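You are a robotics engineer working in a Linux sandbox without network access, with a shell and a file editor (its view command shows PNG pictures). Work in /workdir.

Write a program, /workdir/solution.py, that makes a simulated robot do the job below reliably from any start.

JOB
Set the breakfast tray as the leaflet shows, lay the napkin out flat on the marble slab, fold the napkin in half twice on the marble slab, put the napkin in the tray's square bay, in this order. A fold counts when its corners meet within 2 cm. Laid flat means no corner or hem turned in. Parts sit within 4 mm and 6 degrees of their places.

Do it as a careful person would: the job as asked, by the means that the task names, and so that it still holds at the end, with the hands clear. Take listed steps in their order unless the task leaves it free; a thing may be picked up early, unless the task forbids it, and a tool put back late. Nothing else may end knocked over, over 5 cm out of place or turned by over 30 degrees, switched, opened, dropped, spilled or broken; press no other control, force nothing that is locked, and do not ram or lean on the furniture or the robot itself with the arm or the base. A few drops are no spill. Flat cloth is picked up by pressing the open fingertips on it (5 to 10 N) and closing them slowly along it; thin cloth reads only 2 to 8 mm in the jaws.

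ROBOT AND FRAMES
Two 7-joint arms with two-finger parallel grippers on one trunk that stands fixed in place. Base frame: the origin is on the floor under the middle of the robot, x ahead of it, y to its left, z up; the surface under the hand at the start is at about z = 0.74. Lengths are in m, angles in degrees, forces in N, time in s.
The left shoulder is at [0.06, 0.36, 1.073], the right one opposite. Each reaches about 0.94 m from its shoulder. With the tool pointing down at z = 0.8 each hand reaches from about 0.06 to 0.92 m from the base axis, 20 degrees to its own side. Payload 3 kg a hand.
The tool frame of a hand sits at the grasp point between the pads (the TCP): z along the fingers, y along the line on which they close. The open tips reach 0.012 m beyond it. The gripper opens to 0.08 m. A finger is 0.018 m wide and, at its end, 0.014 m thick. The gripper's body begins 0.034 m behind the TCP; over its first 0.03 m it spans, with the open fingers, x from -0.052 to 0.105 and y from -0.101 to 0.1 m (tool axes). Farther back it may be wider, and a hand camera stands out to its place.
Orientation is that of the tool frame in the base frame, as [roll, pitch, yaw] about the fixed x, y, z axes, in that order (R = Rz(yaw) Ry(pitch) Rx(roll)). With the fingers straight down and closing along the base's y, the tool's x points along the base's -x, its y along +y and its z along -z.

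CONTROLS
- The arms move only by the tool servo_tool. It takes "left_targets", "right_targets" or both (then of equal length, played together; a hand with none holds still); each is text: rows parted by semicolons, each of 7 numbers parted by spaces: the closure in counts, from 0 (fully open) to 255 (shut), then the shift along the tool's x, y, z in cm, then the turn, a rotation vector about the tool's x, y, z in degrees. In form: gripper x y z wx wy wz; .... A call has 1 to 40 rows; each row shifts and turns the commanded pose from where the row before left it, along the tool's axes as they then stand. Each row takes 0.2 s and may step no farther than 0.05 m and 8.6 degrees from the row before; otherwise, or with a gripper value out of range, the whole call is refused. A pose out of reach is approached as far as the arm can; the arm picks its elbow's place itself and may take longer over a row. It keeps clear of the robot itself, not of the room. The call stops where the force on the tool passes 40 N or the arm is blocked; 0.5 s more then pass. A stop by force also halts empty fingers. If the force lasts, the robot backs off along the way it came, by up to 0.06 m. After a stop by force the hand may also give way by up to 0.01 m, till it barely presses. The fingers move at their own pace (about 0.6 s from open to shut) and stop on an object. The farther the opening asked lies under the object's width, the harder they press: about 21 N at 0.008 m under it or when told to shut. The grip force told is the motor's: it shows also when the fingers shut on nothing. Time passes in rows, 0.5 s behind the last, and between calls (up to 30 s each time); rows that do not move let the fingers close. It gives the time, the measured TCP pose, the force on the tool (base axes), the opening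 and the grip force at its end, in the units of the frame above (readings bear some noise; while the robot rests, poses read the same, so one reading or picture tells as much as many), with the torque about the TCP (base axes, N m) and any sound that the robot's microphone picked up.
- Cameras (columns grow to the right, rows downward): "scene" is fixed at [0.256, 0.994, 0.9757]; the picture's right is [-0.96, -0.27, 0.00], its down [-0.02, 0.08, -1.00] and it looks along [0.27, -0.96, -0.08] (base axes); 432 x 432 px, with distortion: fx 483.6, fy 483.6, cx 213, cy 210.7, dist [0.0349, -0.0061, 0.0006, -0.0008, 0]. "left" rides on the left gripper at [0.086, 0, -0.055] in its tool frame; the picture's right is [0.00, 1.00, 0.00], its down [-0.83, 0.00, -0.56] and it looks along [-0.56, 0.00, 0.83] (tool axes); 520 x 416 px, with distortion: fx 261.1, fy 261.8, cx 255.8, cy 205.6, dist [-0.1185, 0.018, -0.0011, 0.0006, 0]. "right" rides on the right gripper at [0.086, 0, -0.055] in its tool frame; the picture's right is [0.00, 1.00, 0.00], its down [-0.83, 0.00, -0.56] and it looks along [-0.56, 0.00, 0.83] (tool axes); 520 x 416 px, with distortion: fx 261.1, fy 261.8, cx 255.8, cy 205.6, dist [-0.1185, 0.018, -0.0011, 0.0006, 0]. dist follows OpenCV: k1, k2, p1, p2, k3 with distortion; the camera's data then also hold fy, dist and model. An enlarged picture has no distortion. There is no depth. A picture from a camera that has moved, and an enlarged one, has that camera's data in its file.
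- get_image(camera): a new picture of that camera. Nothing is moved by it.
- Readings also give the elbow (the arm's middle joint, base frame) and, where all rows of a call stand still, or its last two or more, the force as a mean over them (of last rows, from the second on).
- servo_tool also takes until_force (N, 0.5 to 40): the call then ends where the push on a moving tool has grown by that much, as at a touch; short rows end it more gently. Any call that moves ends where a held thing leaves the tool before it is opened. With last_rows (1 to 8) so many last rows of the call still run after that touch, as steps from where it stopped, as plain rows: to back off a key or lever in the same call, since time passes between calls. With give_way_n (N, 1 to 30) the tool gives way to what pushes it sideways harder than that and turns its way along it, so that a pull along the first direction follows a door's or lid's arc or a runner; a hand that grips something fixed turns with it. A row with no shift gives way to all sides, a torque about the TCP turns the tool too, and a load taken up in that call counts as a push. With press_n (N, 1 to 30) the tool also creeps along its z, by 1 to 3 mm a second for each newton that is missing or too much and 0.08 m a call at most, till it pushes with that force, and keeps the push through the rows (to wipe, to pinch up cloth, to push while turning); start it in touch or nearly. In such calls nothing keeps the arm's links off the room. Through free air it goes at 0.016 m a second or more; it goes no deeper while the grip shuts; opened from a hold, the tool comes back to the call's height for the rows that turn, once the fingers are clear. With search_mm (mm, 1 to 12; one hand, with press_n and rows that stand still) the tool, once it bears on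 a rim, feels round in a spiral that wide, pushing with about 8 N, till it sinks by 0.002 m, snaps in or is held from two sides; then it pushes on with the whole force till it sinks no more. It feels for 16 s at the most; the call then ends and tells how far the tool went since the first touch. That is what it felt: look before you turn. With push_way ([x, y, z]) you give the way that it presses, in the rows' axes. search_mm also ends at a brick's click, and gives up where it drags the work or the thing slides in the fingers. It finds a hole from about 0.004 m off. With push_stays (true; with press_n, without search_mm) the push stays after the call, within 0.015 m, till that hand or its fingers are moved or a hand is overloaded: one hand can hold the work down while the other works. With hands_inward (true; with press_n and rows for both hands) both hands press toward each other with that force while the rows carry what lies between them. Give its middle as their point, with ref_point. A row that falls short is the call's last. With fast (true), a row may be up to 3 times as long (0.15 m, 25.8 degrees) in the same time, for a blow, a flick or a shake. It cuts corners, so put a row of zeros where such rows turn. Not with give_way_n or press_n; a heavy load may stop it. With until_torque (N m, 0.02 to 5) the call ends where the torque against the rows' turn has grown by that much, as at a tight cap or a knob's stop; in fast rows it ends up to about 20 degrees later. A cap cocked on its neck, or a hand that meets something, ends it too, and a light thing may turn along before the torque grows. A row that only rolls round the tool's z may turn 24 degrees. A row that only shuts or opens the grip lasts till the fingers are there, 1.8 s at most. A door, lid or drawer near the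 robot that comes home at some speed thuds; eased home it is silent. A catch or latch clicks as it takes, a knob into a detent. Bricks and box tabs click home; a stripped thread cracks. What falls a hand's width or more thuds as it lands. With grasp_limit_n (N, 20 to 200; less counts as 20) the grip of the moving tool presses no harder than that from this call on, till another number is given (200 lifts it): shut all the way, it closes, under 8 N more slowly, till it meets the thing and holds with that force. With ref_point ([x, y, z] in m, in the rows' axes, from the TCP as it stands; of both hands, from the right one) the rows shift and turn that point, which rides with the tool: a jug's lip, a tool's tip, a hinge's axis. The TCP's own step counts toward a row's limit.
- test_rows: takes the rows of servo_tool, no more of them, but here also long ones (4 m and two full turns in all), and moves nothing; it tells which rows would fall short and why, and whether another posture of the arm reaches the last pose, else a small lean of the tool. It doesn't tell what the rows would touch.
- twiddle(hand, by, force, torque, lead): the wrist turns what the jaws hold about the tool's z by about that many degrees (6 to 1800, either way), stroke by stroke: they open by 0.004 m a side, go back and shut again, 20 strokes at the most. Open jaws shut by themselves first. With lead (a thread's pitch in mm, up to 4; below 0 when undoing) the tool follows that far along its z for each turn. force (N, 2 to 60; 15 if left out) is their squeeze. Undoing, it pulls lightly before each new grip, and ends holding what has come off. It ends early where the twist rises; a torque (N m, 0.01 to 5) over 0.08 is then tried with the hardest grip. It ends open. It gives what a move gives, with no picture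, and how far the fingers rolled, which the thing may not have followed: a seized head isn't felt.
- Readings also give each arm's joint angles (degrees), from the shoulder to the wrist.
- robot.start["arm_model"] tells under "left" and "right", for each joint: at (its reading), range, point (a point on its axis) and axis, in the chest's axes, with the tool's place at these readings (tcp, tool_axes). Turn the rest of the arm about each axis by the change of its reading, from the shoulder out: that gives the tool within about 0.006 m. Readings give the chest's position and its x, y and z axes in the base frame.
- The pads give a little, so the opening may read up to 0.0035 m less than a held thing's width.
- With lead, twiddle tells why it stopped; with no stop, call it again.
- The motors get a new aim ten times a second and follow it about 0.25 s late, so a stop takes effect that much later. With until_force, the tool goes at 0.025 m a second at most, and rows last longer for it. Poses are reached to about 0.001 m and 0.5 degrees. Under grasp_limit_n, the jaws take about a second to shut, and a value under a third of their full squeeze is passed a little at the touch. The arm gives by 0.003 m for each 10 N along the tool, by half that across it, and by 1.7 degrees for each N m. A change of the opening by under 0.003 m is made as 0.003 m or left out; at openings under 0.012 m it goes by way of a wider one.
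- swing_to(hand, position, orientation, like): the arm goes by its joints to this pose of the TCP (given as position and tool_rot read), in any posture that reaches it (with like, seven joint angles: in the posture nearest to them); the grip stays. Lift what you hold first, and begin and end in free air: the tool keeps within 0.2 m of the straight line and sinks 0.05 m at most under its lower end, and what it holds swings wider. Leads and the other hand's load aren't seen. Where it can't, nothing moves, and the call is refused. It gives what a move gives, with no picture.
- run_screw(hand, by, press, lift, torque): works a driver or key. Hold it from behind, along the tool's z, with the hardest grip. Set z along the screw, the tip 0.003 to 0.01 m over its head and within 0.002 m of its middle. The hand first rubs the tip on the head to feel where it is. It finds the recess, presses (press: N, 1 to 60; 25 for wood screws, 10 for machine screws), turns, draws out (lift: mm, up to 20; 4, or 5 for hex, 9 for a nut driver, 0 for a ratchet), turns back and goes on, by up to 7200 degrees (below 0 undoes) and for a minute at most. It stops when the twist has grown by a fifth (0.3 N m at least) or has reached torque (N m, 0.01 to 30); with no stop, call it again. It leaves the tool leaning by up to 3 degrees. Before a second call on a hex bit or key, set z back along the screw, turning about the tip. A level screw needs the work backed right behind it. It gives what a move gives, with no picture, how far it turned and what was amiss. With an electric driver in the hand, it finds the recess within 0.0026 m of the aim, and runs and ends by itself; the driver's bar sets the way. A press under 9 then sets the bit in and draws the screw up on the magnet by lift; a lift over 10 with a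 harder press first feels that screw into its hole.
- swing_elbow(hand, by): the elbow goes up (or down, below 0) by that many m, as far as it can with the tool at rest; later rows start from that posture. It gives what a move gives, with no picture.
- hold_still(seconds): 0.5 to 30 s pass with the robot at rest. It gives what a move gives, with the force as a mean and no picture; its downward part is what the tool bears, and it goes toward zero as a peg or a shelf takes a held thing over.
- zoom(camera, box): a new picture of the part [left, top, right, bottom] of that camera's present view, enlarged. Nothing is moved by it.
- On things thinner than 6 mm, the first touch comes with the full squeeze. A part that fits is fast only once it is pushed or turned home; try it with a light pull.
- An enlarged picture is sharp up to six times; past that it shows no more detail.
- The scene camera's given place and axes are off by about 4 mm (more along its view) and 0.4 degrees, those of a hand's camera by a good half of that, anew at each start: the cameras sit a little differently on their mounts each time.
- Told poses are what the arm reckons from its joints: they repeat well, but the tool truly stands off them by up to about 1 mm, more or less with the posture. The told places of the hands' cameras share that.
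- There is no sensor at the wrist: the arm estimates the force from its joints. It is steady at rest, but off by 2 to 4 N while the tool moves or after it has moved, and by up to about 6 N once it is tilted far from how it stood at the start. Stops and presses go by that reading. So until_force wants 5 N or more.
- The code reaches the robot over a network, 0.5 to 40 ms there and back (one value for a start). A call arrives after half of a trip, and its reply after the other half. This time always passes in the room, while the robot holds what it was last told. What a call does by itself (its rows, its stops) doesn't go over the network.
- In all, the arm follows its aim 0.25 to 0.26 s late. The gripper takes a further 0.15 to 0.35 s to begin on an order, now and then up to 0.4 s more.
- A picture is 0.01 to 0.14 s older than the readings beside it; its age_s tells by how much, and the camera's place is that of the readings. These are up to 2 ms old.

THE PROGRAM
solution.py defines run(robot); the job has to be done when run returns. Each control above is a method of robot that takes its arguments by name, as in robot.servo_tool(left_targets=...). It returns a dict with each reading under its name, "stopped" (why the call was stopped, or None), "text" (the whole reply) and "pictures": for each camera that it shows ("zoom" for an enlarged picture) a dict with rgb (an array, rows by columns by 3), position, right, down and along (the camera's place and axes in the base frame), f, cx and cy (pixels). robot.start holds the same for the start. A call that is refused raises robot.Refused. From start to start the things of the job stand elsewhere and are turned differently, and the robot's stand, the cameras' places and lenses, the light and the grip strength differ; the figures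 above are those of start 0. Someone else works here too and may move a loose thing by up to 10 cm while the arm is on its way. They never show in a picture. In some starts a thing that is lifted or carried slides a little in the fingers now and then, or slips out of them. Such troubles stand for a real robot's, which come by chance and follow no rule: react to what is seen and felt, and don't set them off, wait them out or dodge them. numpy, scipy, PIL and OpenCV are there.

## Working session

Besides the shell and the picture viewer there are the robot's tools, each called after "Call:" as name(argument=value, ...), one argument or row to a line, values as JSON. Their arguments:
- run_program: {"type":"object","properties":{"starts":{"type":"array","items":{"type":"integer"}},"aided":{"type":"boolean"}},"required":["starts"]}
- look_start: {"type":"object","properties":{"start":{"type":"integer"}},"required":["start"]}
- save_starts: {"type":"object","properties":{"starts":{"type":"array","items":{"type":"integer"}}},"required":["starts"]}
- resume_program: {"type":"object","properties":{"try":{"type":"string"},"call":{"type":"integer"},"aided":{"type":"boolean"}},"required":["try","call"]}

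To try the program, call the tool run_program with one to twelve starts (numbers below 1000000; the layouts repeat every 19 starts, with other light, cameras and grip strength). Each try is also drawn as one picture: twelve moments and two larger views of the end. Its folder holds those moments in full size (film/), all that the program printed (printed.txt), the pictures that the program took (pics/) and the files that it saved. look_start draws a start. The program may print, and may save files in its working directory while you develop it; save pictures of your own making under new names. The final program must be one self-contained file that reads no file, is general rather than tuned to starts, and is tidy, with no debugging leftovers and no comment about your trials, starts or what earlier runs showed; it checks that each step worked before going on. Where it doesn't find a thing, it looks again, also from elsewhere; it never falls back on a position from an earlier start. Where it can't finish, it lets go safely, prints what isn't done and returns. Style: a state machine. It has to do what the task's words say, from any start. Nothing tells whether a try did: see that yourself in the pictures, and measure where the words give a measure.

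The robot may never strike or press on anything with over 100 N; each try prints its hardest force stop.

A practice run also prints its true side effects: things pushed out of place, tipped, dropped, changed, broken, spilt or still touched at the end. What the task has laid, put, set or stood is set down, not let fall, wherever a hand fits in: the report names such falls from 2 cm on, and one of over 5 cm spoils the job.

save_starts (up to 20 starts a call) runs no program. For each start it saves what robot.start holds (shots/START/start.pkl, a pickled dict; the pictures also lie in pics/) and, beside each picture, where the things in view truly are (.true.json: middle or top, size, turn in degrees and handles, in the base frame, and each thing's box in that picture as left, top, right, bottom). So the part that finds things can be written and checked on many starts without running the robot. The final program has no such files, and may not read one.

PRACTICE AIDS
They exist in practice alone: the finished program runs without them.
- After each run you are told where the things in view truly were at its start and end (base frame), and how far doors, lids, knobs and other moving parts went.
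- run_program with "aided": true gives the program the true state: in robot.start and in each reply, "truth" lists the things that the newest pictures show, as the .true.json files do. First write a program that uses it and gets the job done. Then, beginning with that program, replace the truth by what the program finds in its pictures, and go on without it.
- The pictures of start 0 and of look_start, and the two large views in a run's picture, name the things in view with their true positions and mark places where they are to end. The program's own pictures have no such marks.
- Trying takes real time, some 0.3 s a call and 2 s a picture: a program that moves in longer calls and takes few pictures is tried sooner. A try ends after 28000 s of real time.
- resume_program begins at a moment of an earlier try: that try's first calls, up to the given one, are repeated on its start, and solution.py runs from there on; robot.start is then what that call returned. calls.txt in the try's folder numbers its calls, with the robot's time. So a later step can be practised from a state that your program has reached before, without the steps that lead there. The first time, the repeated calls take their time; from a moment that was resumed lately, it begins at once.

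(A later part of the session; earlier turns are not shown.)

```bash
cd /workdir; cat src/90_job.py; cat dev/g4.py
```

```text
# ---------------------------------------------------------------- the job

class State(enum.Enum):
    LOOK_ROUND = "finding the slab, the tray and the leaflet"
    CALIBRATE = "calibrating the hand cameras"
    FIND_PARTS = "finding the parts"
    SET_PART = "seating a part"
    RIGHT_PART = "standing a fallen part up"
    FREE_PART = "putting a held part aside"
    CHECK_TRAY = "checking the tray"
    READ_NAPKIN = "looking at the napkin"
    SPREAD = "laying the napkin flat"
    SMOOTH = "smoothing the napkin's corners"
    TURN = "turning the napkin on the slab"
    HANG_OUT = "hanging the napkin out from a hem"
    MIDDLE = "sliding the napkin onto the slab"
    OFFER = "sliding the napkin to the table's edge"
    FOLD = "folding the napkin"
    STROKE = "smoothing the folded napkin"
    STOW = "putting the napkin in the bay"
    CENTRE = "centring the napkin in the bay"
    FREE_NAPKIN = "letting go of the napkin"
    LAST_CHECK = "checking the finished tray"
    DONE = "done"


class Job:
    """The state machine. The step of each state gives the next state, or raises Trouble."""

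    OUTLOOKS = ((0.56, -0.1), (0.5, -0.22), (0.62, 0.0))
    CALIBRATION_VIEWS = (((-0.05, 0.4, 20, 8), (-0.05, 0.3, 100, 25), (-0.08, 0.36, 170, 10), (-0.02, 0.27, 60, 15)),
                         ((0.04, 0.3, 0, 15), (-0.12, 0.28, 140, 15), (0.0, 0.34, -30, 20)))

    def __init__(self, robot):
        self.cell = Cell(robot)
        self.arms, self.room = self.cell.arms, self.cell.room
        self.setter, self.napkin = TraySetter(self.cell), NapkinHandler(self.cell)
        self.righter = Righter(self.setter)
        self.visits, self.tries = collections.Counter(), collections.Counter()
        self.outlook, self.stowed = [], False
        # For each state: its step, the state that follows a trouble, and how often it may be entered.
        self.states = {
            State.LOOK_ROUND: (self.look_round, State.LOOK_ROUND, len(self.OUTLOOKS)),
            State.CALIBRATE: (self.calibrate_cameras, State.CALIBRATE, 2),
            State.FIND_PARTS: (self.find_parts, State.FIND_PARTS, 16),
            State.SET_PART: (self.set_part, State.FREE_PART, 30),
            State.RIGHT_PART: (self.right_part, State.FREE_PART, 16),
            State.FREE_PART: (self.free_part, State.FREE_PART, 14),
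            State.CHECK_TRAY: (self.check_tray, State.CHECK_TRAY, 18),
            State.READ_NAPKIN: (self.read_napkin, State.FREE_NAPKIN, 120),
            State.SPREAD: (self.spread, State.FREE_NAPKIN, 24),
            State.SMOOTH: (self.smooth, State.FREE_NAPKIN, 24),
            State.TURN: (self.turn, State.FREE_NAPKIN, 24),
            State.HANG_OUT: (self.hang_out, State.FREE_NAPKIN, 12),
            State.MIDDLE: (self.slide_to_middle, State.FREE_NAPKIN, 12),
            State.OFFER: (self.offer, State.FREE_NAPKIN, 30),
            State.FOLD: (self.fold, State.FREE_NAPKIN, 12),
            State.STROKE: (self.stroke, State.FREE_NAPKIN, 12),
            State.STOW: (self.stow, State.FREE_NAPKIN, 6),
            State.CENTRE: (self.centre, State.FREE_NAPKIN, 5),
            State.FREE_NAPKIN: (self.free_napkin, State.FREE_NAPKIN, 16),
            State.LAST_CHECK: (self.last_check, State.LAST_CHECK, 3),
        }

    def run(self):
        state = State.LOOK_ROUND
        while state is not State.DONE:
            step, after_trouble, most = self.states[state]
            self.visits[state] += 1
            if self.arms.reading["clock"] > (850 if NO_TRAY else DEV_CAP): return print("Gave up: time")  #dev
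            if self.visits[state] > most:
                return self.give_up(state)
            print("==", state.name, self.arms.reading["clock"])  #dev
            try:
                before = state  #dev
                state = step()
                watch(self, before)  #dev
            except (Trouble, self.arms.robot.Refused) as trouble:
                print(f"Trouble while {state.value}: {trouble}.")
                state = after_trouble
        print("The tray is set, and the napkin lies folded in its bay.")

    def give_up(self, state):
        """Sets down what is held, takes the hands clear and says what is not done."""
        for free in (self.setter.free_hands, self.napkin.free_hands, self.clear_hands) if self.room.relief else ():
            with contextlib.suppress(Trouble, self.arms.robot.Refused):
                free()
        undone = [f"seat the {name}" for name in ORDER if name not in self.setter.seated]
        if not self.stowed:
            undone += ["lay the napkin flat and fold it once", "fold it a second time", "put it in the bay"][self.napkin.folds or 0:]
        print(f"Gave up {state.value}. Not done: {', '.join(undone) or 'the last check'}.")

    def clear_hands(self):
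        for hand in HANDS:
            self.cell.park(hand)

    # the room

    def look_round(self):
        arms, room = self.arms, self.room
        arms.move_both({hand: [at_height(arms.aim[hand], 1.08), Cell.parking(hand)] for hand in HANDS})
        arms.move("right", viewpoint(self.OUTLOOKS[self.visits[State.LOOK_ROUND] - 1], 0.5, 0, 16), settle=2)
        views = self.outlook
        views.append(arms.look("right"))
        room.slab, slab_score = fit_outline(views, slab_edges(), np.array([0.57, 0.0, 0.0]), 0.2, 6)
        room.tray, tray_score = fit_outline(views, tray_edges(0.015), np.append(room.on_slab(0, -0.35), 0), 0.12, 30)
        arms.move("right", viewpoint(room.on_slab(0.02, 0), 0.45, 10, 30), settle=2)
        views.append(arms.look("right"))
        room.leaflet, leaflet_score = fit_outline(views, leaflet_edges(), np.append(room.on_slab(0.16, 0), 0), 0.14, 15)
        print("slab", room.slab, slab_score, room.tray, tray_score, room.leaflet, leaflet_score)  #dev
        _SC["S"] = room.slab  #dev
        if slab_score < 0.15 or min(tray_score, leaflet_score) < 0.28:
            raise Trouble("they do not all show")
        room.chart()
        return State.CALIBRATE

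    def calibrate_camera(self, hand):
        """Finds how that camera sits on its mount, and its colour cast. Gives the views that were taken for it."""
        grid, views = to_world(self.room.slab * [1, 1, 0], make_grid((-0.2, -0.22), (0.12, 0.22), 0.001)), []
        for spots in self.CALIBRATION_VIEWS:
            views += self.cell.views(hand, *[(x, 0, far, -SIDE[hand] * yaw, slant) for x, far, yaw, slant in spots])
            correction = calibrate(views, grid) if views else None
            if correction is not None:
                self.arms.correction[hand], self.arms.white[hand] = correction, marble_tint(views, grid[::4, ::4])
                print("calib", hand, len(views), correction, self.arms.white[hand])  #dev
                return views
        raise Trouble(f"the {hand} camera's views of the slab do not agree")

    def calibrate_cameras(self):
        room, views = self.room, self.outlook
        above = self.calibrate_camera("right")[0]
        for view in views:
            view.correct(self.arms.correction["right"])
        room.slab = fit_outline(views, slab_edges(), room.slab, 0.012, 1)[0]
        room.tray = fit_outline(views, tray_edges(0.008), room.tray, 0.012, 2)[0]
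        room.leaflet = fit_outline(views, leaflet_edges(), room.leaflet, 0.012, 2)[0]
        sheet = find_sheet(above, self.napkin.ground(), 0)
        if sheet:
            room.napkin = sheet.points
        room.chart()
        self.calibrate_camera("left")
        return State.FIND_PARTS

    # the tray

    def find_parts(self):
        self.setter.survey()
        if NO_TRAY: sweep(self); self.setter.check_tray = lambda: 0; self.setter.seated = list(ORDER); return self.turn_to_napkin()  #dev
        return State.SET_PART

    def next_part(self):
        return next((name for name in ORDER if name not in self.setter.seated), None)

    def set_part(self):
        name = self.next_part()
        if name is None:
            return State.CHECK_TRAY
        if name in self.room.parts and name in self.setter.doubted:
            return State.RIGHT_PART
        print(name)  #dev
        self.setter.set_part(name)
        return State.SET_PART

    def right_part(self):
        self.righter.right(self.next_part())
        return State.SET_PART

    def free_part(self):
        self.setter.free_hands()
        return State.CHECK_TRAY

    def check_tray(self):
        self.setter.check_tray()
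        return self.turn_to_napkin() if len(self.setter.seated) == len(ORDER) else State.FIND_PARTS

    # the napkin

    def turn_to_napkin(self):
        self.room.napkin = np.zeros((0, 2))
        self.room.chart()
        return State.READ_NAPKIN

    def read_napkin(self):
        """Sees how the napkin lies, which tells whether the last step worked and what comes next."""
        napkin = self.napkin
        napkin.survey()
        if napkin.follows_end():
            if not napkin.overhangs(0.001 * max(self.tries[State.OFFER] - 2, 0)):
                return State.OFFER
            self.tries[State.OFFER] = 0
            return {None: State.HANG_OUT, 0: State.FOLD, 1: State.FOLD, 2: State.STOW}[napkin.folds]
        if napkin.folds == 2 and napkin.near_bay():
            if not napkin.in_bay() and self.visits[State.CENTRE] < 3:
                return State.CENTRE
            return State.LAST_CHECK if napkin.in_bay() and napkin.corners_meet(0.005) else State.SPREAD
        if self.tries[State.MIDDLE] > 2:
            return State.SPREAD
        if napkin.reaches_edge() and napkin.sheet.fill > 0.8:
            return State.MIDDLE
        if not (napkin.folds and napkin.has_size(napkin.folds) and napkin.corners_meet()):
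            napkin.folds = None
            if not (self.tries[State.SMOOTH] and napkin.lies_flat()):
                if napkin.is_narrow() and not self.tries[State.TURN]:
                    return State.TURN
                if napkin.has_size(0) and self.tries[State.SMOOTH] < 2:
                    return State.SMOOTH
                return State.OFFER if not self.tries[State.HANG_OUT] and napkin.find_hem() else State.SPREAD
            if not napkin.on_slab() and not self.tries[State.MIDDLE]:
                return State.MIDDLE
            napkin.folds = 0
        elif not self.tries[State.STROKE]:
            return State.STROKE
        napkin.note_near_end()
        return State.OFFER

    def spread(self):
        """Spreads the napkin with both hands. One that lies folded, or will not open, is shaken out with one."""
        for state in (State.SMOOTH, State.MIDDLE, State.TURN, State.HANG_OUT, State.OFFER):
            self.tries[state] = 0
        sheet = self.napkin.sheet
        folded = sheet.fill > 0.86 and sheet.size.min() < 0.19
        self.napkin.spread(one_handed=folded or (self.visits[State.SPREAD] % 4 == 0 and sheet.fill < 0.8))
        return State.READ_NAPKIN

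    def smooth(self):
        self.tries[State.SMOOTH] += 1
        self.napkin.smooth_corners(again=self.tries[State.SMOOTH] > 1)
        return State.READ_NAPKIN

    def turn(self):
        self.tries[State.TURN] += 1
        self.napkin.turn_side_near()
        return State.READ_NAPKIN

    def hang_out(self):
        self.tries[State.SMOOTH] = self.tries[State.MIDDLE] = 0
        self.tries[State.HANG_OUT] += 1
        self.napkin.hang_out()
        return State.READ_NAPKIN

    def slide_to_middle(self):
        self.tries[State.MIDDLE] += 1
        self.napkin.slide_to_middle()
        return State.READ_NAPKIN

    def offer(self):
        self.tries[State.OFFER] += 1
        self.napkin.offer()
        return State.READ_NAPKIN

    def fold(self):
        self.napkin.fold()
        self.tries[State.MIDDLE] = self.tries[State.STROKE] = 0
        return State.READ_NAPKIN

    def stroke(self):
        self.tries[State.STROKE] += 1
        self.napkin.smooth_fold()
        return State.READ_NAPKIN

    def stow(self):
        self.setter.find_tray()
        self.room.chart()
        self.napkin.stow()
        return State.READ_NAPKIN

    def centre(self):
        self.napkin.centre_in_bay()
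        return State.READ_NAPKIN

    def free_napkin(self):
        self.napkin.free_hands()
        return State.READ_NAPKIN

    def last_check(self):
        self.stowed = True
        self.room.napkin, self.room.napkin_height = self.napkin.sheet.points, 0.025
        self.setter.check_tray()
        if len(self.setter.seated) < len(ORDER):
            return State.FIND_PARTS
        self.clear_hands()
        return State.DONE


def run(robot):
    Job(robot).run()
from offl import *
import pickle
R=pickle.load(open('/tmp/g3.pkl','rb'))
g=make_grid((-.012,-.012),(.06,.06),.001)
ins=np.array([norm(np.maximum(r['ins'],0)) for r in R])*1000; sc=np.array([r['c'][2] for r in R]); z=np.array([r['t'][2]-.74 for r in R])*1000
kind=np.array([sum(r['c'][1]) for r in R])
def cut(r,w):
    m=(g.min(-1)>.0005)&(g.sum(-1)<.05); p=g[m]; d=np.minimum(gingham(p,r['c'][1]),.5); s=np.minimum(r['dye'][w][m].astype(float),.5)
    ks=np.arange(0,.045,.001); cost=[np.sum((s-d*np.clip((p.sum(-1)-k)/.004+.5,0,1))**2)+k*20 for k in ks]
    return ks[np.argmin(cost)]*1000
for w in (0,1):
  K=np.array([cut(r,w) for r in R])
  for kd in (0,1,2):
    print('frame',w,'kind',kd,'cut: <8 8-12 12-15 15-18 18-21 21-25 >25')
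    for a,b in ((0,7),(7,10),(10,13),(13,16),(16,20),(20,25),(25,999)):
        m=(ins>=a)&(ins<b)&(sc>.8)&(kind==kd); print('   ',a,b,np.histogram(K[m],[-9,8,12,15,18,21,25,99])[0])
```

```bash
cd /workdir; sed -n 312,476p src/70_napkin.py; cat src/60_cloth.py
```

```text
        turn = 1.04 * (goal[2] - start[2])
        direct = norm((goal - start)[:2]) > 0.025 or self.folds != 2 or floor > TABLE
        via = start[:2] if direct else goal[:2] + 0.025 * unit(self.room.slab[2])
        beyond = goal[:2] + 0.003 * unit(bearing(goal[:2] - via))
        first = pose(start, floor + TIP, yaw - turn / 2)
        arms.set_opening(hand, 0.07)
        if not self.cell.travel(hand, at_height(first, HOVER)):
            raise Trouble("the hand cannot get over the napkin")
        self.touch(hand, first)
        z = arms.aim[hand][2]
        stopped = arms.move(hand, pose(via, z, first[3]), pose(beyond, z, yaw + turn / 2), step=0.008, turn=4, press_n=4, settle=1)
        arms.aim[hand] = arms.measured(hand)
        print("  slide", stopped, arms.aim[hand])  #dev
        arms.move(hand, at_height(arms.aim[hand], HOVER), step=0.02)
        self.heading += goal[2] - start[2]

    def slide_to_middle(self):
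        """Slides the napkin onto the slab, as near to its middle as the leaflet allows.

        The fingers take it by the part that goes ahead, for cloth that is pushed buckles.
        """
        sheet = self.sheet
        goal = self.place(min(self.leaflet_foot() - 0.006, 0.14) - sheet.size[0] / 2, self.line)
        lead = unit(bearing(to_frame(sheet.frame, goal[:2]))) * np.maximum(sheet.size / 2 - 0.06, 0)
        self.slide(*(np.append(to_world(frame, lead), frame[2]) for frame in (sheet.frame, goal)))

    def turn_side_near(self):
        """Turns a napkin that has a side hem turned in, so that the other side faces the robot."""
        sheet = self.sheet
        side = max(HANDS, key=lambda hand: sum(self.open_corner(far, hand).score for far in (False, True)))
        half_turn = np.array([0, 0, 45 * SIDE[side]])
        self.drag(sheet.frame - half_turn, self.place(TABLE_EDGE + 0.03 + sheet.size[1] / 2, self.line) + half_turn, 0.13)
        self.heading = self.room.slab[2]

    def drag(self, start, goal, half):
        """Presses the fingers of both hands on the napkin, on either side of one frame, and draws it to the other."""
        arms, turn = self.arms, goal[2] - start[2]
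        way = paths(*(side_by_side(frame, TIP + 0.003 * (self.folds or 0), half)
                      for frame in np.linspace(start, goal, 2 + int(abs(turn) / 15))))
        for hand in ("right", "left"):
            first, *rest = way[hand]
            arms.set_opening(hand, 0.02)
            with self.cell.keeping_off(OTHER[hand]):
                if not self.cell.travel(hand, at_height(first, HOVER)):
                    raise Trouble(f"the {hand} hand cannot get over the napkin")
            self.touch(hand, first)
            lag = 0.0015 * unit(bearing(rest[-1] - first))
            way[hand] = [at_height(shifted(p, *lag), arms.aim[hand][2]) for p in rest]
        stopped = arms.move_both(way, step=0.008, turn=4, press_n=4, settle=1)
        arms.aim = {hand: arms.measured(hand) for hand in HANDS}
        print("  drag", stopped, *[(arms.aim[h] - way[h][-1])[:3] * 1000 for h in HANDS], arms.force("left"), arms.force("right"))  #dev
        arms.move_both({hand: [at_height(arms.aim[hand], HOVER)] for hand in HANDS}, step=0.02)
        self.heading += turn

    def offer(self):
        """Slides the napkin till the noted end sticks out over the table's edge: by its middle where it has to be turned.

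        An end that droops cannot be pushed back. So a turn stops short, and what is too far out is first pulled well in.
        """
        too_far = self.excess_overhang().max() > 0.005
        end, self.end = self.end, None
        goal, half = self.place(self.brink, self.line), max(end.width / 2 - 0.035, 0.065)
        if self.folds == 2 or abs(wrap(goal[2] - end.frame[2])) > 40:
            goal = ahead(goal, 0.007 * (self.folds != 2))
            self.slide(*(ahead(frame, FOLDED_SIZE[self.folds][0] / 2) for frame in (end.frame, goal)))
        else:
            goal, behind = (ahead(goal, 0.025), 0.2) if too_far else (goal, 0.055)
            self.drag(ahead(end.frame, behind), ahead(goal, behind), half)
        self.end = end._replace(frame=goal)

    def under_end(self, hands, lean, out, z, opening=OPEN):
        """The poses at the noted end that have the lower fingertips that far out from the table's edge and that far over it."""
        places = self.end_places(*((0.022, 0.012) if self.folds == 1 else (0.016 if len(hands) == 2 else self.end.width / 2,) * 2))
        leaning = side_by_side(self.place(0, self.line), 0, (places["left"] - places["right"])[1] / 2, lean)
        poses = {}
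        for hand in hands:
            _, across, along = axes(leaning[hand]).T
            tip = lift(self.room.on_slab(TABLE_EDGE - out, places[hand][1]), TABLE + z)
            poses[hand] = np.append(tip + SIDE[hand] * opening / 2 * across - TIP * along, leaning[hand][3:])
        return poses

    def scoop(self, hands):
        """Gets a finger of each hand under the overhanging end, lifts that on it and shuts the jaws on it."""
        arms, folds = self.arms, self.folds or 0
        depth, height = 0.028 - 0.003 * folds, 0.007 + 0.005 * folds
        way = ((0.042, 0.02), (0.019, -depth), (0.007, -depth), (0.007, -0.004), (0.002, height))
        for hand in hands:
            ready = self.place(max(-0.17, READY_X - self.room.slab[0]), self.line)
            arms.swing(hand, side_by_side(ready, READY_Z, 0.16, SCOOP_LEANS[0])[hand], -120)
            arms.set_opening(hand, OPEN)
        for lean in SCOOP_LEANS:
            stages = [self.under_end(hands, lean, *place) for place in way]
            if arms.reaches(paths(stages[0], self.under_end(hands, lean, 0.024, -depth - 0.005))):
                break
        stopped = arms.move_both(paths(stages[0]), step=0.03) or arms.move_both(paths(*stages[1:]), step=0.006, settle=1)
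        print("  joints", lean, *[arms.reading[hand + "_joint angles"] for hand in hands], stopped)  #dev
        snap(arms.robot, "under")  #dev
        if stopped or arms.move_fingers(self.under_end(hands, lean, *way[-1], 0), 0, 18):
            raise Trouble("the fingers did not get under the napkin")
        intool(self, "shut")  #dev
        [fingers(self, hand, "shut") for hand in hands]  #dev
        bunched = folds < 2 and max(arms.opening(hand) for hand in hands) > 0.007
        self.regripping = not self.regripping and (bunched or (folds == 1 and arms.opening("left") < TWO_LAYERS))
        if self.regripping or not all(self.holds(hand) for hand in hands):
            arms.move_fingers(stages[-1], OPEN, 10)
            arms.move_both(paths(*stages[::-1]), step=0.01)
            raise Trouble("the napkin's end was not well caught")

    def lift_end(self, x, z):
        """Lifts the noted end by both sides to that place and draws it taut.

        Gives the line between the hands, how far left of the end's middle that is, and half of their span.
        """
        arms, end = self.arms, self.end
        self.scoop(("right", "left"))
        self.end, self.folds = None, None
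        middle, half = (arms.aim["left"] + arms.aim["right"])[:2] / 2, self.half_span()
        line, aside = to_frame(self.room.slab, middle)[1], to_frame(end.frame, middle)[1]
        self.carry(paths(side_by_side(self.place(-0.215, line), 0.08, half, CARRY_LEAN),
                         side_by_side(self.place(x, line), z, half, CARRY_LEAN)), step=0.02, settle=2)
        arms.move_both(paths(side_by_side(self.place(x, line), z, half + 0.02, CARRY_LEAN)), step=0.0015, until_force=5)
        print("  taut", half, self.half_span(), end.width, aside, arms.force("left"), arms.force("right"))  #dev
        intool(self, "taut")  #dev
        return line, aside, self.half_span() - 0.0015

    # laying it flat

    def take(self, hand, grip, yaw):
        """Takes the napkin by a corner, where a close look shows that, or by a place on its rim, each time deeper in."""
        place = grip.frame[:2]
        self.missed.append(place)
        print("  take", hand, grip)  #dev
        way, pitch = self.hover(hand, grip, yaw)
        for depth in (0.0, 0.008, 0.016):
            if grip.kind:
                view = self.arms.look(hand)
                grip, depth = fit_corner(view, grip, 0.024, 12), 0.0
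                note(view, [grip])  #dev
                if grip.score < 0.55:
                    break
            if self.pinch(hand, pinch_pose(grip.frame, np.add(way, (depth, depth, 0)), self.arms.aim[hand][3], pitch)):
                self.missed.pop()
                return
            self.rise(hand)
        self.missed.append(place)
        raise Trouble("the napkin was not caught")

    def best_pair(self, grips):
        """The grips for both hands that are most like the two ends of one hem, or None."""
        middle, options = self.sheet.points.mean(0), []
        for left, right in itertools.permutations(grips, 2):
            across = (left.frame - right.frame)[:2]
            if 0.2 < norm(across) < 0.335 and (not (left.kind and right.kind) or adjacent(left, right)):
                aside = abs((middle - left.frame[:2]) @ unit(bearing(across) + 90))
                through_middle = max(norm(across) - 0.25, 0) * max(0.05 - aside, 0)
                worth = left.score + right.score + across[1] - 5 * max(0.03 - across[1], 0) - 300 * through_middle
                options.append((worth, {"left": left, "right": right}))
        for worth, pair in sorted(options, key=lambda option: -option[0])[:200]:
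            if all(any(self.stances(hand, grip, hanging_yaw(hand, pair))) for hand, grip in pair.items()):
                print("  pair", round(worth, 2))  #dev
                return pair
        return None

    def draw_out(self, hand):
        """Lifts the napkin by what the hand holds of it, and lays it out toward the hand's own side."""
# ---------------------------------------------------------------- finding the napkin

NAPKIN = 0.32
CHECK, BAND, FIRST_BAND = 0.0333, 0.0148, 0.002
CLOTH = TABLE + 0.002
DEEP_SHADE = 1.25
KINDS = ((0, 0), (1, 0), (1, 1), (0, 1))

Corner = collections.namedtuple("Corner", "frame kind score")
Sheet = collections.namedtuple("Sheet", "frame size fill points rim", defaults=(1, None, None))
End = collections.namedtuple("End", "frame width points dyes")


def gingham(points, kind, blur=0.003):
    """How deeply the napkin is dyed at points given from one of its corners; the kind tells which corner it is."""
    along = np.where(kind, NAPKIN - points, points)
    band = np.clip((BAND / 2 - np.abs(wrap(along - FIRST_BAND, CHECK))) / blur + 0.5, 0, 1)
    inside = np.clip((NAPKIN / 2 - np.abs(along - NAPKIN / 2)) / blur + 0.5, 0, 1)
    return np.float32(band.mean(-1) * inside.prod(-1))


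def dye_at(view, points, z=CLOTH):
    """What a view shows at these points: 0 for cream or no cloth, 0.5 for pink, 1 for red; and which are in sight."""
    tones, seen = view.tones_at(lift(points, z))
    return np.float32(np.interp(redness(tones), (0.05, 0.13, 0.35, 0.65), (0, 0.5, 0.5, 1))), seen


def corner_weight(points):
    """How much each point about a corner counts: the cloth by its tip, and more so the bare ground beside it."""
    beyond, within = norm(np.minimum(points, 0)), norm(np.maximum(points, 0))
    ground = (beyond > 0.003) & (beyond < 0.019) & (within < 0.05)
    return np.float32(np.where(ground, 4.0, (beyond <= 0.003) & (within < 0.062)))


def fit_patch(view, points, dyes, weights, frame, shift, turn, z=CLOTH):
    """The frame near the given one at which the view shows these dyes best, and how well, up to 1."""
    step, swivel = min(0.003, shift / 2), np.degrees(1.3 / norm(points).max())
    frames = frames_around(frame, (shift, shift, turn), (step, step, swivel * step))
    while True:
        forward, left = (unit(frames[:, None, 2] + angle) for angle in (0, 90))
        shown, seen = dye_at(view, frames[:, None, :2] + points[:, :1] * forward + points[:, 1:] * left, z)
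        misfit = np.where(seen, (np.minimum(shown, dyes.max()) - dyes) ** 2, 0.04)
        scores = 1 - misfit @ weights / weights.sum() / 0.07
        frame = frames[scores.argmax()]
        if step < 0.0006:
            return frame, scores.max()
        step /= 2.5
        steps = np.array([step, step, swivel * step])
        frames = frames_around(frame, 2 * steps, steps)


def fit_corner(view, corner, shift=0.004, turn=8):
    """The corner where the view shows it. One of no kind is just a square end of cloth, of any number of layers."""
    points = make_grid((-0.018, -0.018), (0.068, 0.068), 0.003).reshape(-1, 2)
    points = points[corner_weight(points) > 0]
    weights = corner_weight(points)
    if corner.kind:
        dyes = gingham(points, corner.kind)
    else:
        dyes = np.float32(0.5 * np.clip(points / 0.003 + 0.5, 0, 1).prod(-1))
        weights = np.where(weights > 1, weights, 0.5)
    frame, score = fit_patch(view, points, dyes, weights, corner.frame, shift, turn)
    return Corner(frame, corner.kind, score)


def fit_checks(view, corner, low, high, shift, turn, z):
    """The corner as told by the checks on that part of its own layer, which holds also where its tip is bent or other layers show."""
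    points = make_grid(low, high, 0.004).reshape(-1, 2)
    frame, score = fit_patch(view, points, gingham(points, corner.kind, 0.004), np.ones(len(points)), corner.frame, shift, turn, z)
    return Corner(frame, corner.kind, score)


def layer_shift(view, corner):
    """How far the top layer's corner lies within the outline of a folded napkin, told by the place of its checks.

    Endless where the checks do not run on evenly from there, as where a flap lies on them.
    """
    outline = fit_corner(view, corner._replace(kind=None), 0.012, 6).frame
    tip, face = (make_grid((0.004, 0.004), (side, side), side / 25).reshape(-1, 2) for side in (0.075, 0.135))
    guess = np.append(to_world(outline, (0.0105, 0.0105)), outline[2])
    frame, _ = fit_patch(view, tip, gingham(tip, corner.kind), np.ones(len(tip)), guess, 0.0155, 8, CLOTH + 0.004)
    _, evenness = fit_patch(view, face, gingham(face, corner.kind, 0.005), np.ones(len(face)), frame, 0.004, 4, CLOTH + 0.004)
    print("  even", round(evenness, 2))  #dev
    return to_frame(outline, frame[:2]).max() if evenness > 0.45 else np.inf


def sheet_corner(sheet, far, hand):
    """The corner of a sheet's rectangle at its far or near end, on that hand's side."""
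    signs = np.array([1 if far else -1, SIDE[hand]])
    return Corner(np.append(to_world(sheet.frame, signs * sheet.size / 2), sheet.frame[2] + bearing(-signs) - 45), None, 0)


def find_sheet(view, grid, heading):
    """The ground that the napkin covers, with the rectangle round it, turned nearest to that heading; or None."""
    step = norm(grid[1, 0] - grid[0, 0])
    shown, seen = dye_at(view, grid)
    dyed, light = (shown > 0.25) & seen, view.tones_at(lift(grid, CLOTH))[0][..., 2]
    if dyed.any():
        dyed &= light > np.median(light[dyed]) - DEEP_SHADE
    dyed = cv2.morphologyEx(np.uint8(dyed), cv2.MORPH_OPEN, np.ones((3, 3)))
    reach = round(0.02 / step)
    disc = cv2.getStructuringElement(cv2.MORPH_ELLIPSE, (2 * reach + 1,) * 2)
    labels, count = ndimage.label(cv2.morphologyEx(np.pad(dyed, reach + 1), cv2.MORPH_CLOSE, disc))
    if not count:
        return None
    covered = ndimage.binary_fill_holes(labels == 1 + np.bincount(labels.ravel())[1:].argmax())
    covered = covered[reach + 1:-reach - 1, reach + 1:-reach - 1]
    points = grid[covered]
    if len(points) * step ** 2 < 0.004:
        return None
    rim = max(cv2.findContours(np.uint8(covered), cv2.RETR_EXTERNAL, cv2.CHAIN_APPROX_NONE)[0], key=len)[::6, 0]
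    middle, _, angle = cv2.minAreaRect(np.float32(points))
    frame = np.array([*middle, heading + wrap(angle - heading, 90)])
    size = np.ptp(to_frame(frame, points), axis=0)
    return Sheet(frame, size, len(points) * step ** 2 / np.prod(size + step / 2), points, grid[rim[:, 1], rim[:, 0]])


def end_between(view, left, right, z):
    """The end of the napkin between two places, with the checks behind it, by which it is known again."""
    frame, width = np.append((left + right) / 2, bearing(left - right) - 90), norm(left - right)
    points = make_grid((0.035, -width / 2 - 0.012), (0.115, width / 2 + 0.012), 0.005).reshape(-1, 2)
    return End(frame, width, points, dye_at(view, to_world(frame, points), z)[0])


def follow_end(view, end, z):
    """That end where the view shows it, near where it should be; or None."""
    frame, score = fit_patch(view, end.points, end.dyes, np.ones(len(end.points)), end.frame, 0.012, 5, z)
    print("  follow", (frame - end.frame) * [1000, 1000, 1], round(score, 2))  #dev
    return end._replace(frame=frame) if score > 0.7 else None


def find_corners(view, low, high):
    """The corners of the napkin that lie open on bare ground within these bounds, the plainest first."""
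    grid, around = make_grid(low - 0.072, high + 0.072, 0.002), make_grid((-0.072, -0.072), (0.072, 0.072), 0.002)
    shown, seen = dye_at(view, grid)
    plan = np.float32(np.where(seen, shown, 0.2))
    choices = [(heading, kind) for heading in np.arange(0, 360, 7.5) for kind in KINDS]
    misfits = []
    for heading, kind in choices:
        points = to_frame(np.array([0, 0, heading]), around)
        weights = corner_weight(points)
        misfits.append(cv2.matchTemplate(plan, gingham(points, kind, 0.005), cv2.TM_SQDIFF,
                                         mask=np.sqrt(weights / weights.sum())))
    least, choice = np.min(misfits, 0), np.argmin(misfits, 0)
    corners = []
    for i, j in np.argwhere((least == ndimage.minimum_filter(least, 21)) & (least < 0.04)):
        heading, kind = choices[choice[i, j]]
        corners.append(fit_corner(view, Corner(np.append(grid[i + 36, j + 36], heading), kind, 0)))
    return sorted(corners, key=lambda corner: -corner.score)


def find_grips(view, sheet):
    """The places to take the napkin by: its open corners, and places on its rim, scored by how like a corner they are."""
    corners = find_corners(view, sheet.points.min(0) - 0.02, sheet.points.max(0) + 0.02)
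    grips = [corner for corner in corners if corner.score > 0.9]
    around = [sheet.points[norm(sheet.points - place) < 0.045] for place in sheet.rim]
    usual = np.percentile([len(points) for points in around], 70)
    for place, points in zip(sheet.rim, around):
        likeness = max([0.5] + [c.score - norm(c.frame[:2] - place) for c in corners if norm(c.frame[:2] - place) < 0.03])
        if all(norm(grip.frame[:2] - place) > 0.04 for grip in grips if grip.kind):
            inward = bearing(points.mean(0) - place)
            grips.append(Corner(np.append(place - 0.005 * unit(inward), inward - 45), None,
                                likeness - 0.75 * max(len(points) / usual - 0.6, 0)))
    return sorted(grips, key=lambda grip: -grip.score)
```

```bash
cd /workdir; cat dev/g3.py; cd dev; python3 g4.py; cat ed.py offl.py
```

```text
from offl import *
import pickle
R=pickle.load(open('/tmp/g1.pkl','rb'))
g=make_grid((-.012,-.012),(.06,.06),.001)
out=[]; last=None
for r in R:
    if (r['d'],r['v'])!=last: v=V(r['d'],r['v']+'_survey'); last=(r['d'],r['v'])
    r['tones']=[v.tones_at(lift(to_world(r[k][0],g),CLOTH))[0].astype(np.float16) for k in 'pc']
    r['dye']=[dye_at(v,to_world(r[k][0],g))[0].astype(np.float16) for k in 'pc']
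pickle.dump(R,open('/tmp/g3.pkl','wb'))
frame 0 kind 0 cut: <8 8-12 12-15 15-18 18-21 21-25 >25
    0 7 [249  12   0   0   0   0   0]
    7 10 [18  2  5  0  0  0  0]
    10 13 [3 4 0 0 1 0 0]
    13 16 [0 1 0 0 0 0 0]
    16 20 [0 0 0 0 0 0 0]
    20 25 [0 0 0 0 0 0 0]
    25 999 [0 0 0 0 0 0 0]
frame 0 kind 1 cut: <8 8-12 12-15 15-18 18-21 21-25 >25
    0 7 [344  13   7   3   4   0   0]
    7 10 [21 11 22  4  9  0  0]
    10 13 [ 5 10 17  8  5  3  1]
    13 16 [ 4 13  4  0  4 11  1]
    16 20 [0 0 8 5 2 0 1]
    20 25 [1 0 2 2 5 4 1]
    25 999 [1 0 2 2 3 3 4]
frame 0 kind 2 cut: <8 8-12 12-15 15-18 18-21 21-25 >25
    0 7 [74  0 27 63 32 16  3]
    7 10 [7 0 3 6 4 5 1]
    10 13 [4 0 0 1 1 4 0]
    13 16 [1 0 0 0 0 5 0]
    16 20 [2 0 0 0 0 3 2]
    20 25 [0 0 0 0 0 2 2]
    25 999 [0 0 0 1 0 2 4]
frame 1 kind 0 cut: <8 8-12 12-15 15-18 18-21 21-25 >25
    0 7 [253   8   0   0   0   0   0]
    7 10 [20  5  0  0  0  0  0]
    10 13 [8 0 0 0 0 0 0]
    13 16 [0 1 0 0 0 0 0]
    16 20 [0 0 0 0 0 0 0]
    20 25 [0 0 0 0 0 0 0]
    25 999 [0 0 0 0 0 0 0]
frame 1 kind 1 cut: <8 8-12 12-15 15-18 18-21 21-25 >25
    0 7 [350  14   7   0   0   0   0]
    7 10 [22 19 14  5  5  2  0]
    10 13 [ 5 11 14 10  7  1  1]
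    13 16 [ 4 12  5  1  5  9  1]
    16 20 [ 0  0 10  3  2  0  1]
    20 25 [1 0 2 3 2 7 0]
    25 999 [1 0 3 2 3 4 2]
frame 1 kind 2 cut: <8 8-12 12-15 15-18 18-21 21-25 >25
    0 7 [97  0 38 65 14  1  0]
    7 10 [12  0  4  6  3  1  0]
    10 13 [4 0 0 2 4 0 0]
    13 16 [1 0 0 1 4 0 0]
    16 20 [2 0 0 1 1 3 0]
    20 25 [0 0 0 0 1 3 0]
    25 999 [0 0 0 1 1 2 3]
def sub(f,a,b,n=1):
    f='/workdir/src/'+f
    s=open(f).read(); assert a in s,(f,a); open(f,'w').write(s.replace(a,b,n))
def between(f,a,b,new):
    f='/workdir/src/'+f
    s=open(f).read(); i=s.index(a); j=s.index(b,i) if b else len(s); open(f,'w').write(s[:i]+new+s[j:])
import sys; sys.path.insert(0,'/workdir/dev')
from clib import *
import re, types
def handler(d):
    d=d if d.startswith('/') else '/workdir/runs/'+d
    L=open(d+'/log.txt').read().split('\n')
    l=[l for l in L if l.startswith('slab')][-1]
    a=[np.array([float(x) for x in s.split()]) for s in re.findall(r'\[(.*?)\]',l)]
    room=Room(); room.slab,room.tray,room.leaflet=a; room.chart()
    return NapkinHandler(types.SimpleNamespace(arms=None,room=room)),L
def load(n,d,v):
    n.view=V(d,v if '_' in v else v+'_survey'); n.sheet=find_sheet(n.view,n.ground(),0)
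```

```bash
cd /workdir; cat dev/x_job.py dev/mkh.py; tail -3 dev/bases.txt; cat dev/notray.py dev/build.py; grep -n -E "^==|flat|sheet|meet|PAIRS" runs/060_start322/log.txt | head -60; sed -n 296,312p src/70_napkin.py
```

```text
def run(robot):
    cell, n = harness(robot); job = Job(robot); job.cell, job.arms, job.room, job.napkin = cell, cell.arms, cell.room, n
    job.setter = TraySetter(cell); job.setter.find_tray = lambda: 0
    job.smoothed = True; n.folds = globals().get('FOLDS'); n.heading = globals().get('HEADING', 0.0)
    state, k = State.READ_NAPKIN, 0
    while state not in (State.LAST_CHECK, State.FREE_NAPKIN) and k < globals().get('STEPS', 22):
        k += 1; step, after, _ = job.states[state]; job.visits[state] += 1
        print('==', state.name, job.arms.reading['clock']); before = state
        try:
            state = step(); watch(job, before)
        except Trouble as t:
            print('Trouble', t); state = after
        if state is State.SPREAD and not globals().get('MAY_SPREAD'): break
    print('END', state)
import re,glob,numpy as np
T=[]
for d in ['015_start5','015_start6','016_start14','015_start4','015_start12','015_start13']+[l.strip() for l in open('/workdir/dev/bases.txt')]:
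    L=open(f'/workdir/runs/{d}/log.txt').read(); A=lambda s:[float(x) for x in s.split()]
    m=re.findall(r'\[(.*?)\]',re.search(r'^slab.*',L,re.M)[0]); e=dict(name=d,slab=A(m[0]),tray=A(m[1]),leaflet=A(m[2]))
    for h in ('left','right'): e[h]=[A(x) for x in re.findall(r'\[(.*?)\]',re.search(f'^calib {h}.*',L,re.M)[0])]
    import json; e['cam']=json.load(open(f'/workdir/runs/{d}/pics/000_scene.json'))['position']
    T.append(e)
open('/workdir/dev/h.py','w').write('BASES = '+repr(T)+'''
def harness(robot):
    if 'left_position' not in robot.start or 'left_joint angles' not in robot.start:
        robot.start = robot.hold_still(seconds=0.5)
    cell = Cell(robot); a, r = cell.arms, cell.room
    for h in HANDS:
        if a.reading[h + '_gripper_force'] > 5: a.closure[h] = 255
    _SC['p'] = p = robot.get_image(camera='scene')['pictures']['scene']
    e = min(BASES, key=lambda e: norm(np.subtract(e['cam'], p['position'])))
    r.slab, r.tray, r.leaflet = (np.array(e[k]) for k in ('slab', 'tray', 'leaflet')); _SC['S'] = r.slab
    for h in HANDS: a.correction[h], a.white[h] = map(np.array, e[h])
    for n, (x, y, _) in WELLS.items(): r.parts[n] = (lift(to_world(r.tray, [x, y]), TRAY_FLOOR), UP)
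    r.chart(); print('BASE', e['name'], r.slab, r.leaflet)
    return cell, NapkinHandler(cell)
''')
NO_TRAY = True
def sweep(job):
    room, arms, cell = job.room, job.arms, job.cell
    parts = {n: f for n, (f, _) in room.parts.items() if to_frame(room.slab, f)[1] < .30 and n != 'egg rest'}
    room.parts = {}; room.chart(); cell.park('right')
    for n, f in sorted(parts.items(), key=lambda kv: kv[1][0]):
        arms.set_opening('left', .02)
        start = pose((f[0], f[1] - .045), TOUCH + .009, -90, 20, (-12 if f[0] > .7 else 0, 0))
        try:
            if cell.travel('left', at_height(start, TABLE + .13)):
                arms.move('left', start, step=.03, until_force=15)
                arms.move('left', shifted(start, dy=room.slab[1] + .35 - f[1]), step=.015)
                arms.move('left', at_height(arms.aim['left'], TABLE + .13))
        except Trouble as t: print('sweep', t)
TraySetter.find_tray = lambda self, *a, **k: 0
import glob,sys,re
parts=[open(f).read().rstrip()+'\n' for f in sorted(glob.glob('/workdir/src/*.py'))]
src='\n\n'.join(parts)
if 'final' in sys.argv:
    src=''.join(l for l in src.splitlines(True) if not l.rstrip().endswith('#dev'))
else:
    for extra in sys.argv[1:]: src+='\n\n'+open(extra).read()
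    src+='\n\n'+open('/workdir/dev/devlog.py').read()
compile(src,'solution.py','exec')
open('/workdir/solution.py','w').write(src)
print(len(src.splitlines()),'lines')
1:== LOOK_ROUND 0.0
3:== CALIBRATE 9.0
8:== FIND_PARTS 52.2
22:== READ_NAPKIN 104.7
24:  sheet (array([-0.0319, -0.0239,  9.0424]), array([0.2392, 0.2147]), np.float64(0.693))
25:== SPREAD 117.8
36:Trouble while laying the napkin flat: the napkin was not carried (stopped in row 15 (right hand): the held thing left the tool; the commanded pose is now the measured one).
37:== FREE_NAPKIN 157.7
39:PAIRS FREE_NAPKIN0 45/36 74/74 84/80 111/108 144/144 156/156 z [ 1.  1.  1. 27.]
40:== READ_NAPKIN 183.1
43:  sheet (array([ -0.063 ,   0.0414, -16.3559]), array([0.2091, 0.1698]), np.float64(0.775))
44:== SPREAD 191.1
62:PAIRS SPREAD0 95/95 113/113 121/120 205/205 207/206 319/319 z [ 1. 17.  1.  1.]
63:== READ_NAPKIN 265.5
65:  sheet (array([-0.0333,  0.025 , 31.3905]), array([0.1538, 0.3609]), np.float64(0.789))
66:== SPREAD 269.7
82:PAIRS SPREAD0 132/132 178/178 231/231 238/238 284/283 321/321 z [ 1. 18.  4.  1.]
83:== READ_NAPKIN 329.7
85:  sheet (array([ 0.0169,  0.0758, -8.0622]), array([0.2937, 0.2679]), np.float64(0.873))
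86:== SPREAD 339.7
103:PAIRS SPREAD0 48/47 100/96 138/136 235/235 237/236 313/313 z [17. 30.  2.  9.]
104:== READ_NAPKIN 401.3
106:  sheet (array([ -0.0674,   0.0094, -34.8363]), array([0.3466, 0.1527]), np.float64(0.656))
107:== SPREAD 405.5
124:PAIRS SPREAD0 274/274 301/301 321/321 323/323 402/402 456/456 z [1. 1. 2. 1.]
125:== READ_NAPKIN 464.0
127:  sheet (array([-0.0306,  0.0728,  1.2818]), array([0.3277, 0.3226]), np.float64(0.938))
128:== SMOOTH 474.3
133:PAIRS SMOOTH0 293/293 299/299 321/321 324/324 417/417 456/456 z [1. 1. 1. 1.]
134:== READ_NAPKIN 496.0
137:  sheet (array([-0.0325,  0.0752,  2.1114]), array([0.3259, 0.3251]), np.float64(0.946))
138:  flat 11 0.94 [  0.3958   0.2677 -88.1776] 10 0.98 [ 0.4084 -0.0529  2.834 ] 01 0.73 [   0.7091    0.279  -175.1427] 00 0.88 [ 0.7286 -0.0399 91.8224]
139:== SMOOTH 509.5
142:PAIRS SMOOTH0 297/297 303/303 320/320 323/323 421/421 457/457 z [1. 1. 3. 2.]
143:== READ_NAPKIN 531.6
146:  sheet (array([-0.0307,  0.0769,  1.9749]), array([0.326 , 0.3241]), np.float64(0.956))
147:  flat 11 0.95 [  0.3955   0.2688 -86.5799] 10 0.98 [ 0.4102 -0.0511  2.6975] 01 0.82 [   0.7148    0.2828 -176.7244] 00 0.86 [ 0.7295 -0.0387 92.4085]
148:== MIDDLE 544.8
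151:PAIRS MIDDLE0 300/300 303/303 321/321 324/324 424/424 457/457 z [1. 1. 1. 1.]
152:== READ_NAPKIN 556.6
155:  sheet (array([-0.0413,  0.0145,  0.4268]), array([0.3225, 0.327 ]), np.float64(0.964))
156:  flat 11 0.95 [  0.3921   0.2136 -87.6945] 10 0.98 [ 0.3938 -0.1081 -0.4404] 01 0.87 [   0.7104    0.2157 -180.4404] 00 0.89 [ 0.7151 -0.1053 91.5829]
158:== OFFER 561.4
163:PAIRS OFFER0 297/297 308/308 321/321 322/322 423/423 458/458 z [  1. -10.  -5.   1.]
164:== READ_NAPKIN 583.3
166:  sheet (array([-0.0705,  0.016 ,  0.4267]), array([0.303, 0.324]), np.float64(0.977))
169:== FOLD 593.6
198:PAIRS FOLD1 15/7 34/34 287/287 294/294 317/317 324/324 z [ 1. 14.  9.  2.]
199:== READ_NAPKIN 626.5
201:  sheet (array([ -0.0919,   0.0129, -91.5596]), array([0.3349, 0.1648]), np.float64(0.935))
205:  meet 6.0 [335. 165.]
206:== STROKE 637.2
210:PAIRS STROKE1 9/5 35/34 285/285 290/290 316/316 321/321 z [1. 9. 7. 2.]
211:== READ_NAPKIN 676.3
213:  sheet (array([ -0.0889,   0.011 , -91.8278]), array([0.332 , 0.1661]), np.float64(0.932))
217:  meet 4.0 [332. 166.]
219:== OFFER 681.2
223:PAIRS OFFER1 11/8 34/33 285/285 293/293 315/315 323/323 z [1. 8. 8. 2.]
224:== READ_NAPKIN 697.0
226:  sheet (array([-0.07  ,  0.0137, -3.3373]), array([0.315 , 0.1655]), np.float64(0.926))
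    def let_go(self, strokes, opening=0.03):
        """Opens the fingers and strokes the cloth that they held flat, each hand by its own shift."""
        arms = self.arms
        for hand in strokes:
            arms.set_opening(hand, opening)
        arms.move_both({hand: [arms.aim[hand]] for hand in strokes}, settle=3)
        ends = {hand: shifted(arms.aim[hand], *stroke) for hand, stroke in strokes.items()}
        arms.move_both({hand: [end] for hand, end in ends.items()}, step=0.008)
        arms.move_both({hand: [at_height(end, HOVER)] for hand, end in ends.items()}, step=0.02)

    def slide(self, start, goal, floor=TABLE, yaw=0.0):
        """Presses the open fingers on the napkin at one frame and slides it to the other.

        The cloth lags a little behind the fingers, so they go that much farther, and never by a short way.
        """
        arms, hand = self.arms, "right"
        turn = 1.04 * (goal[2] - start[2])
```

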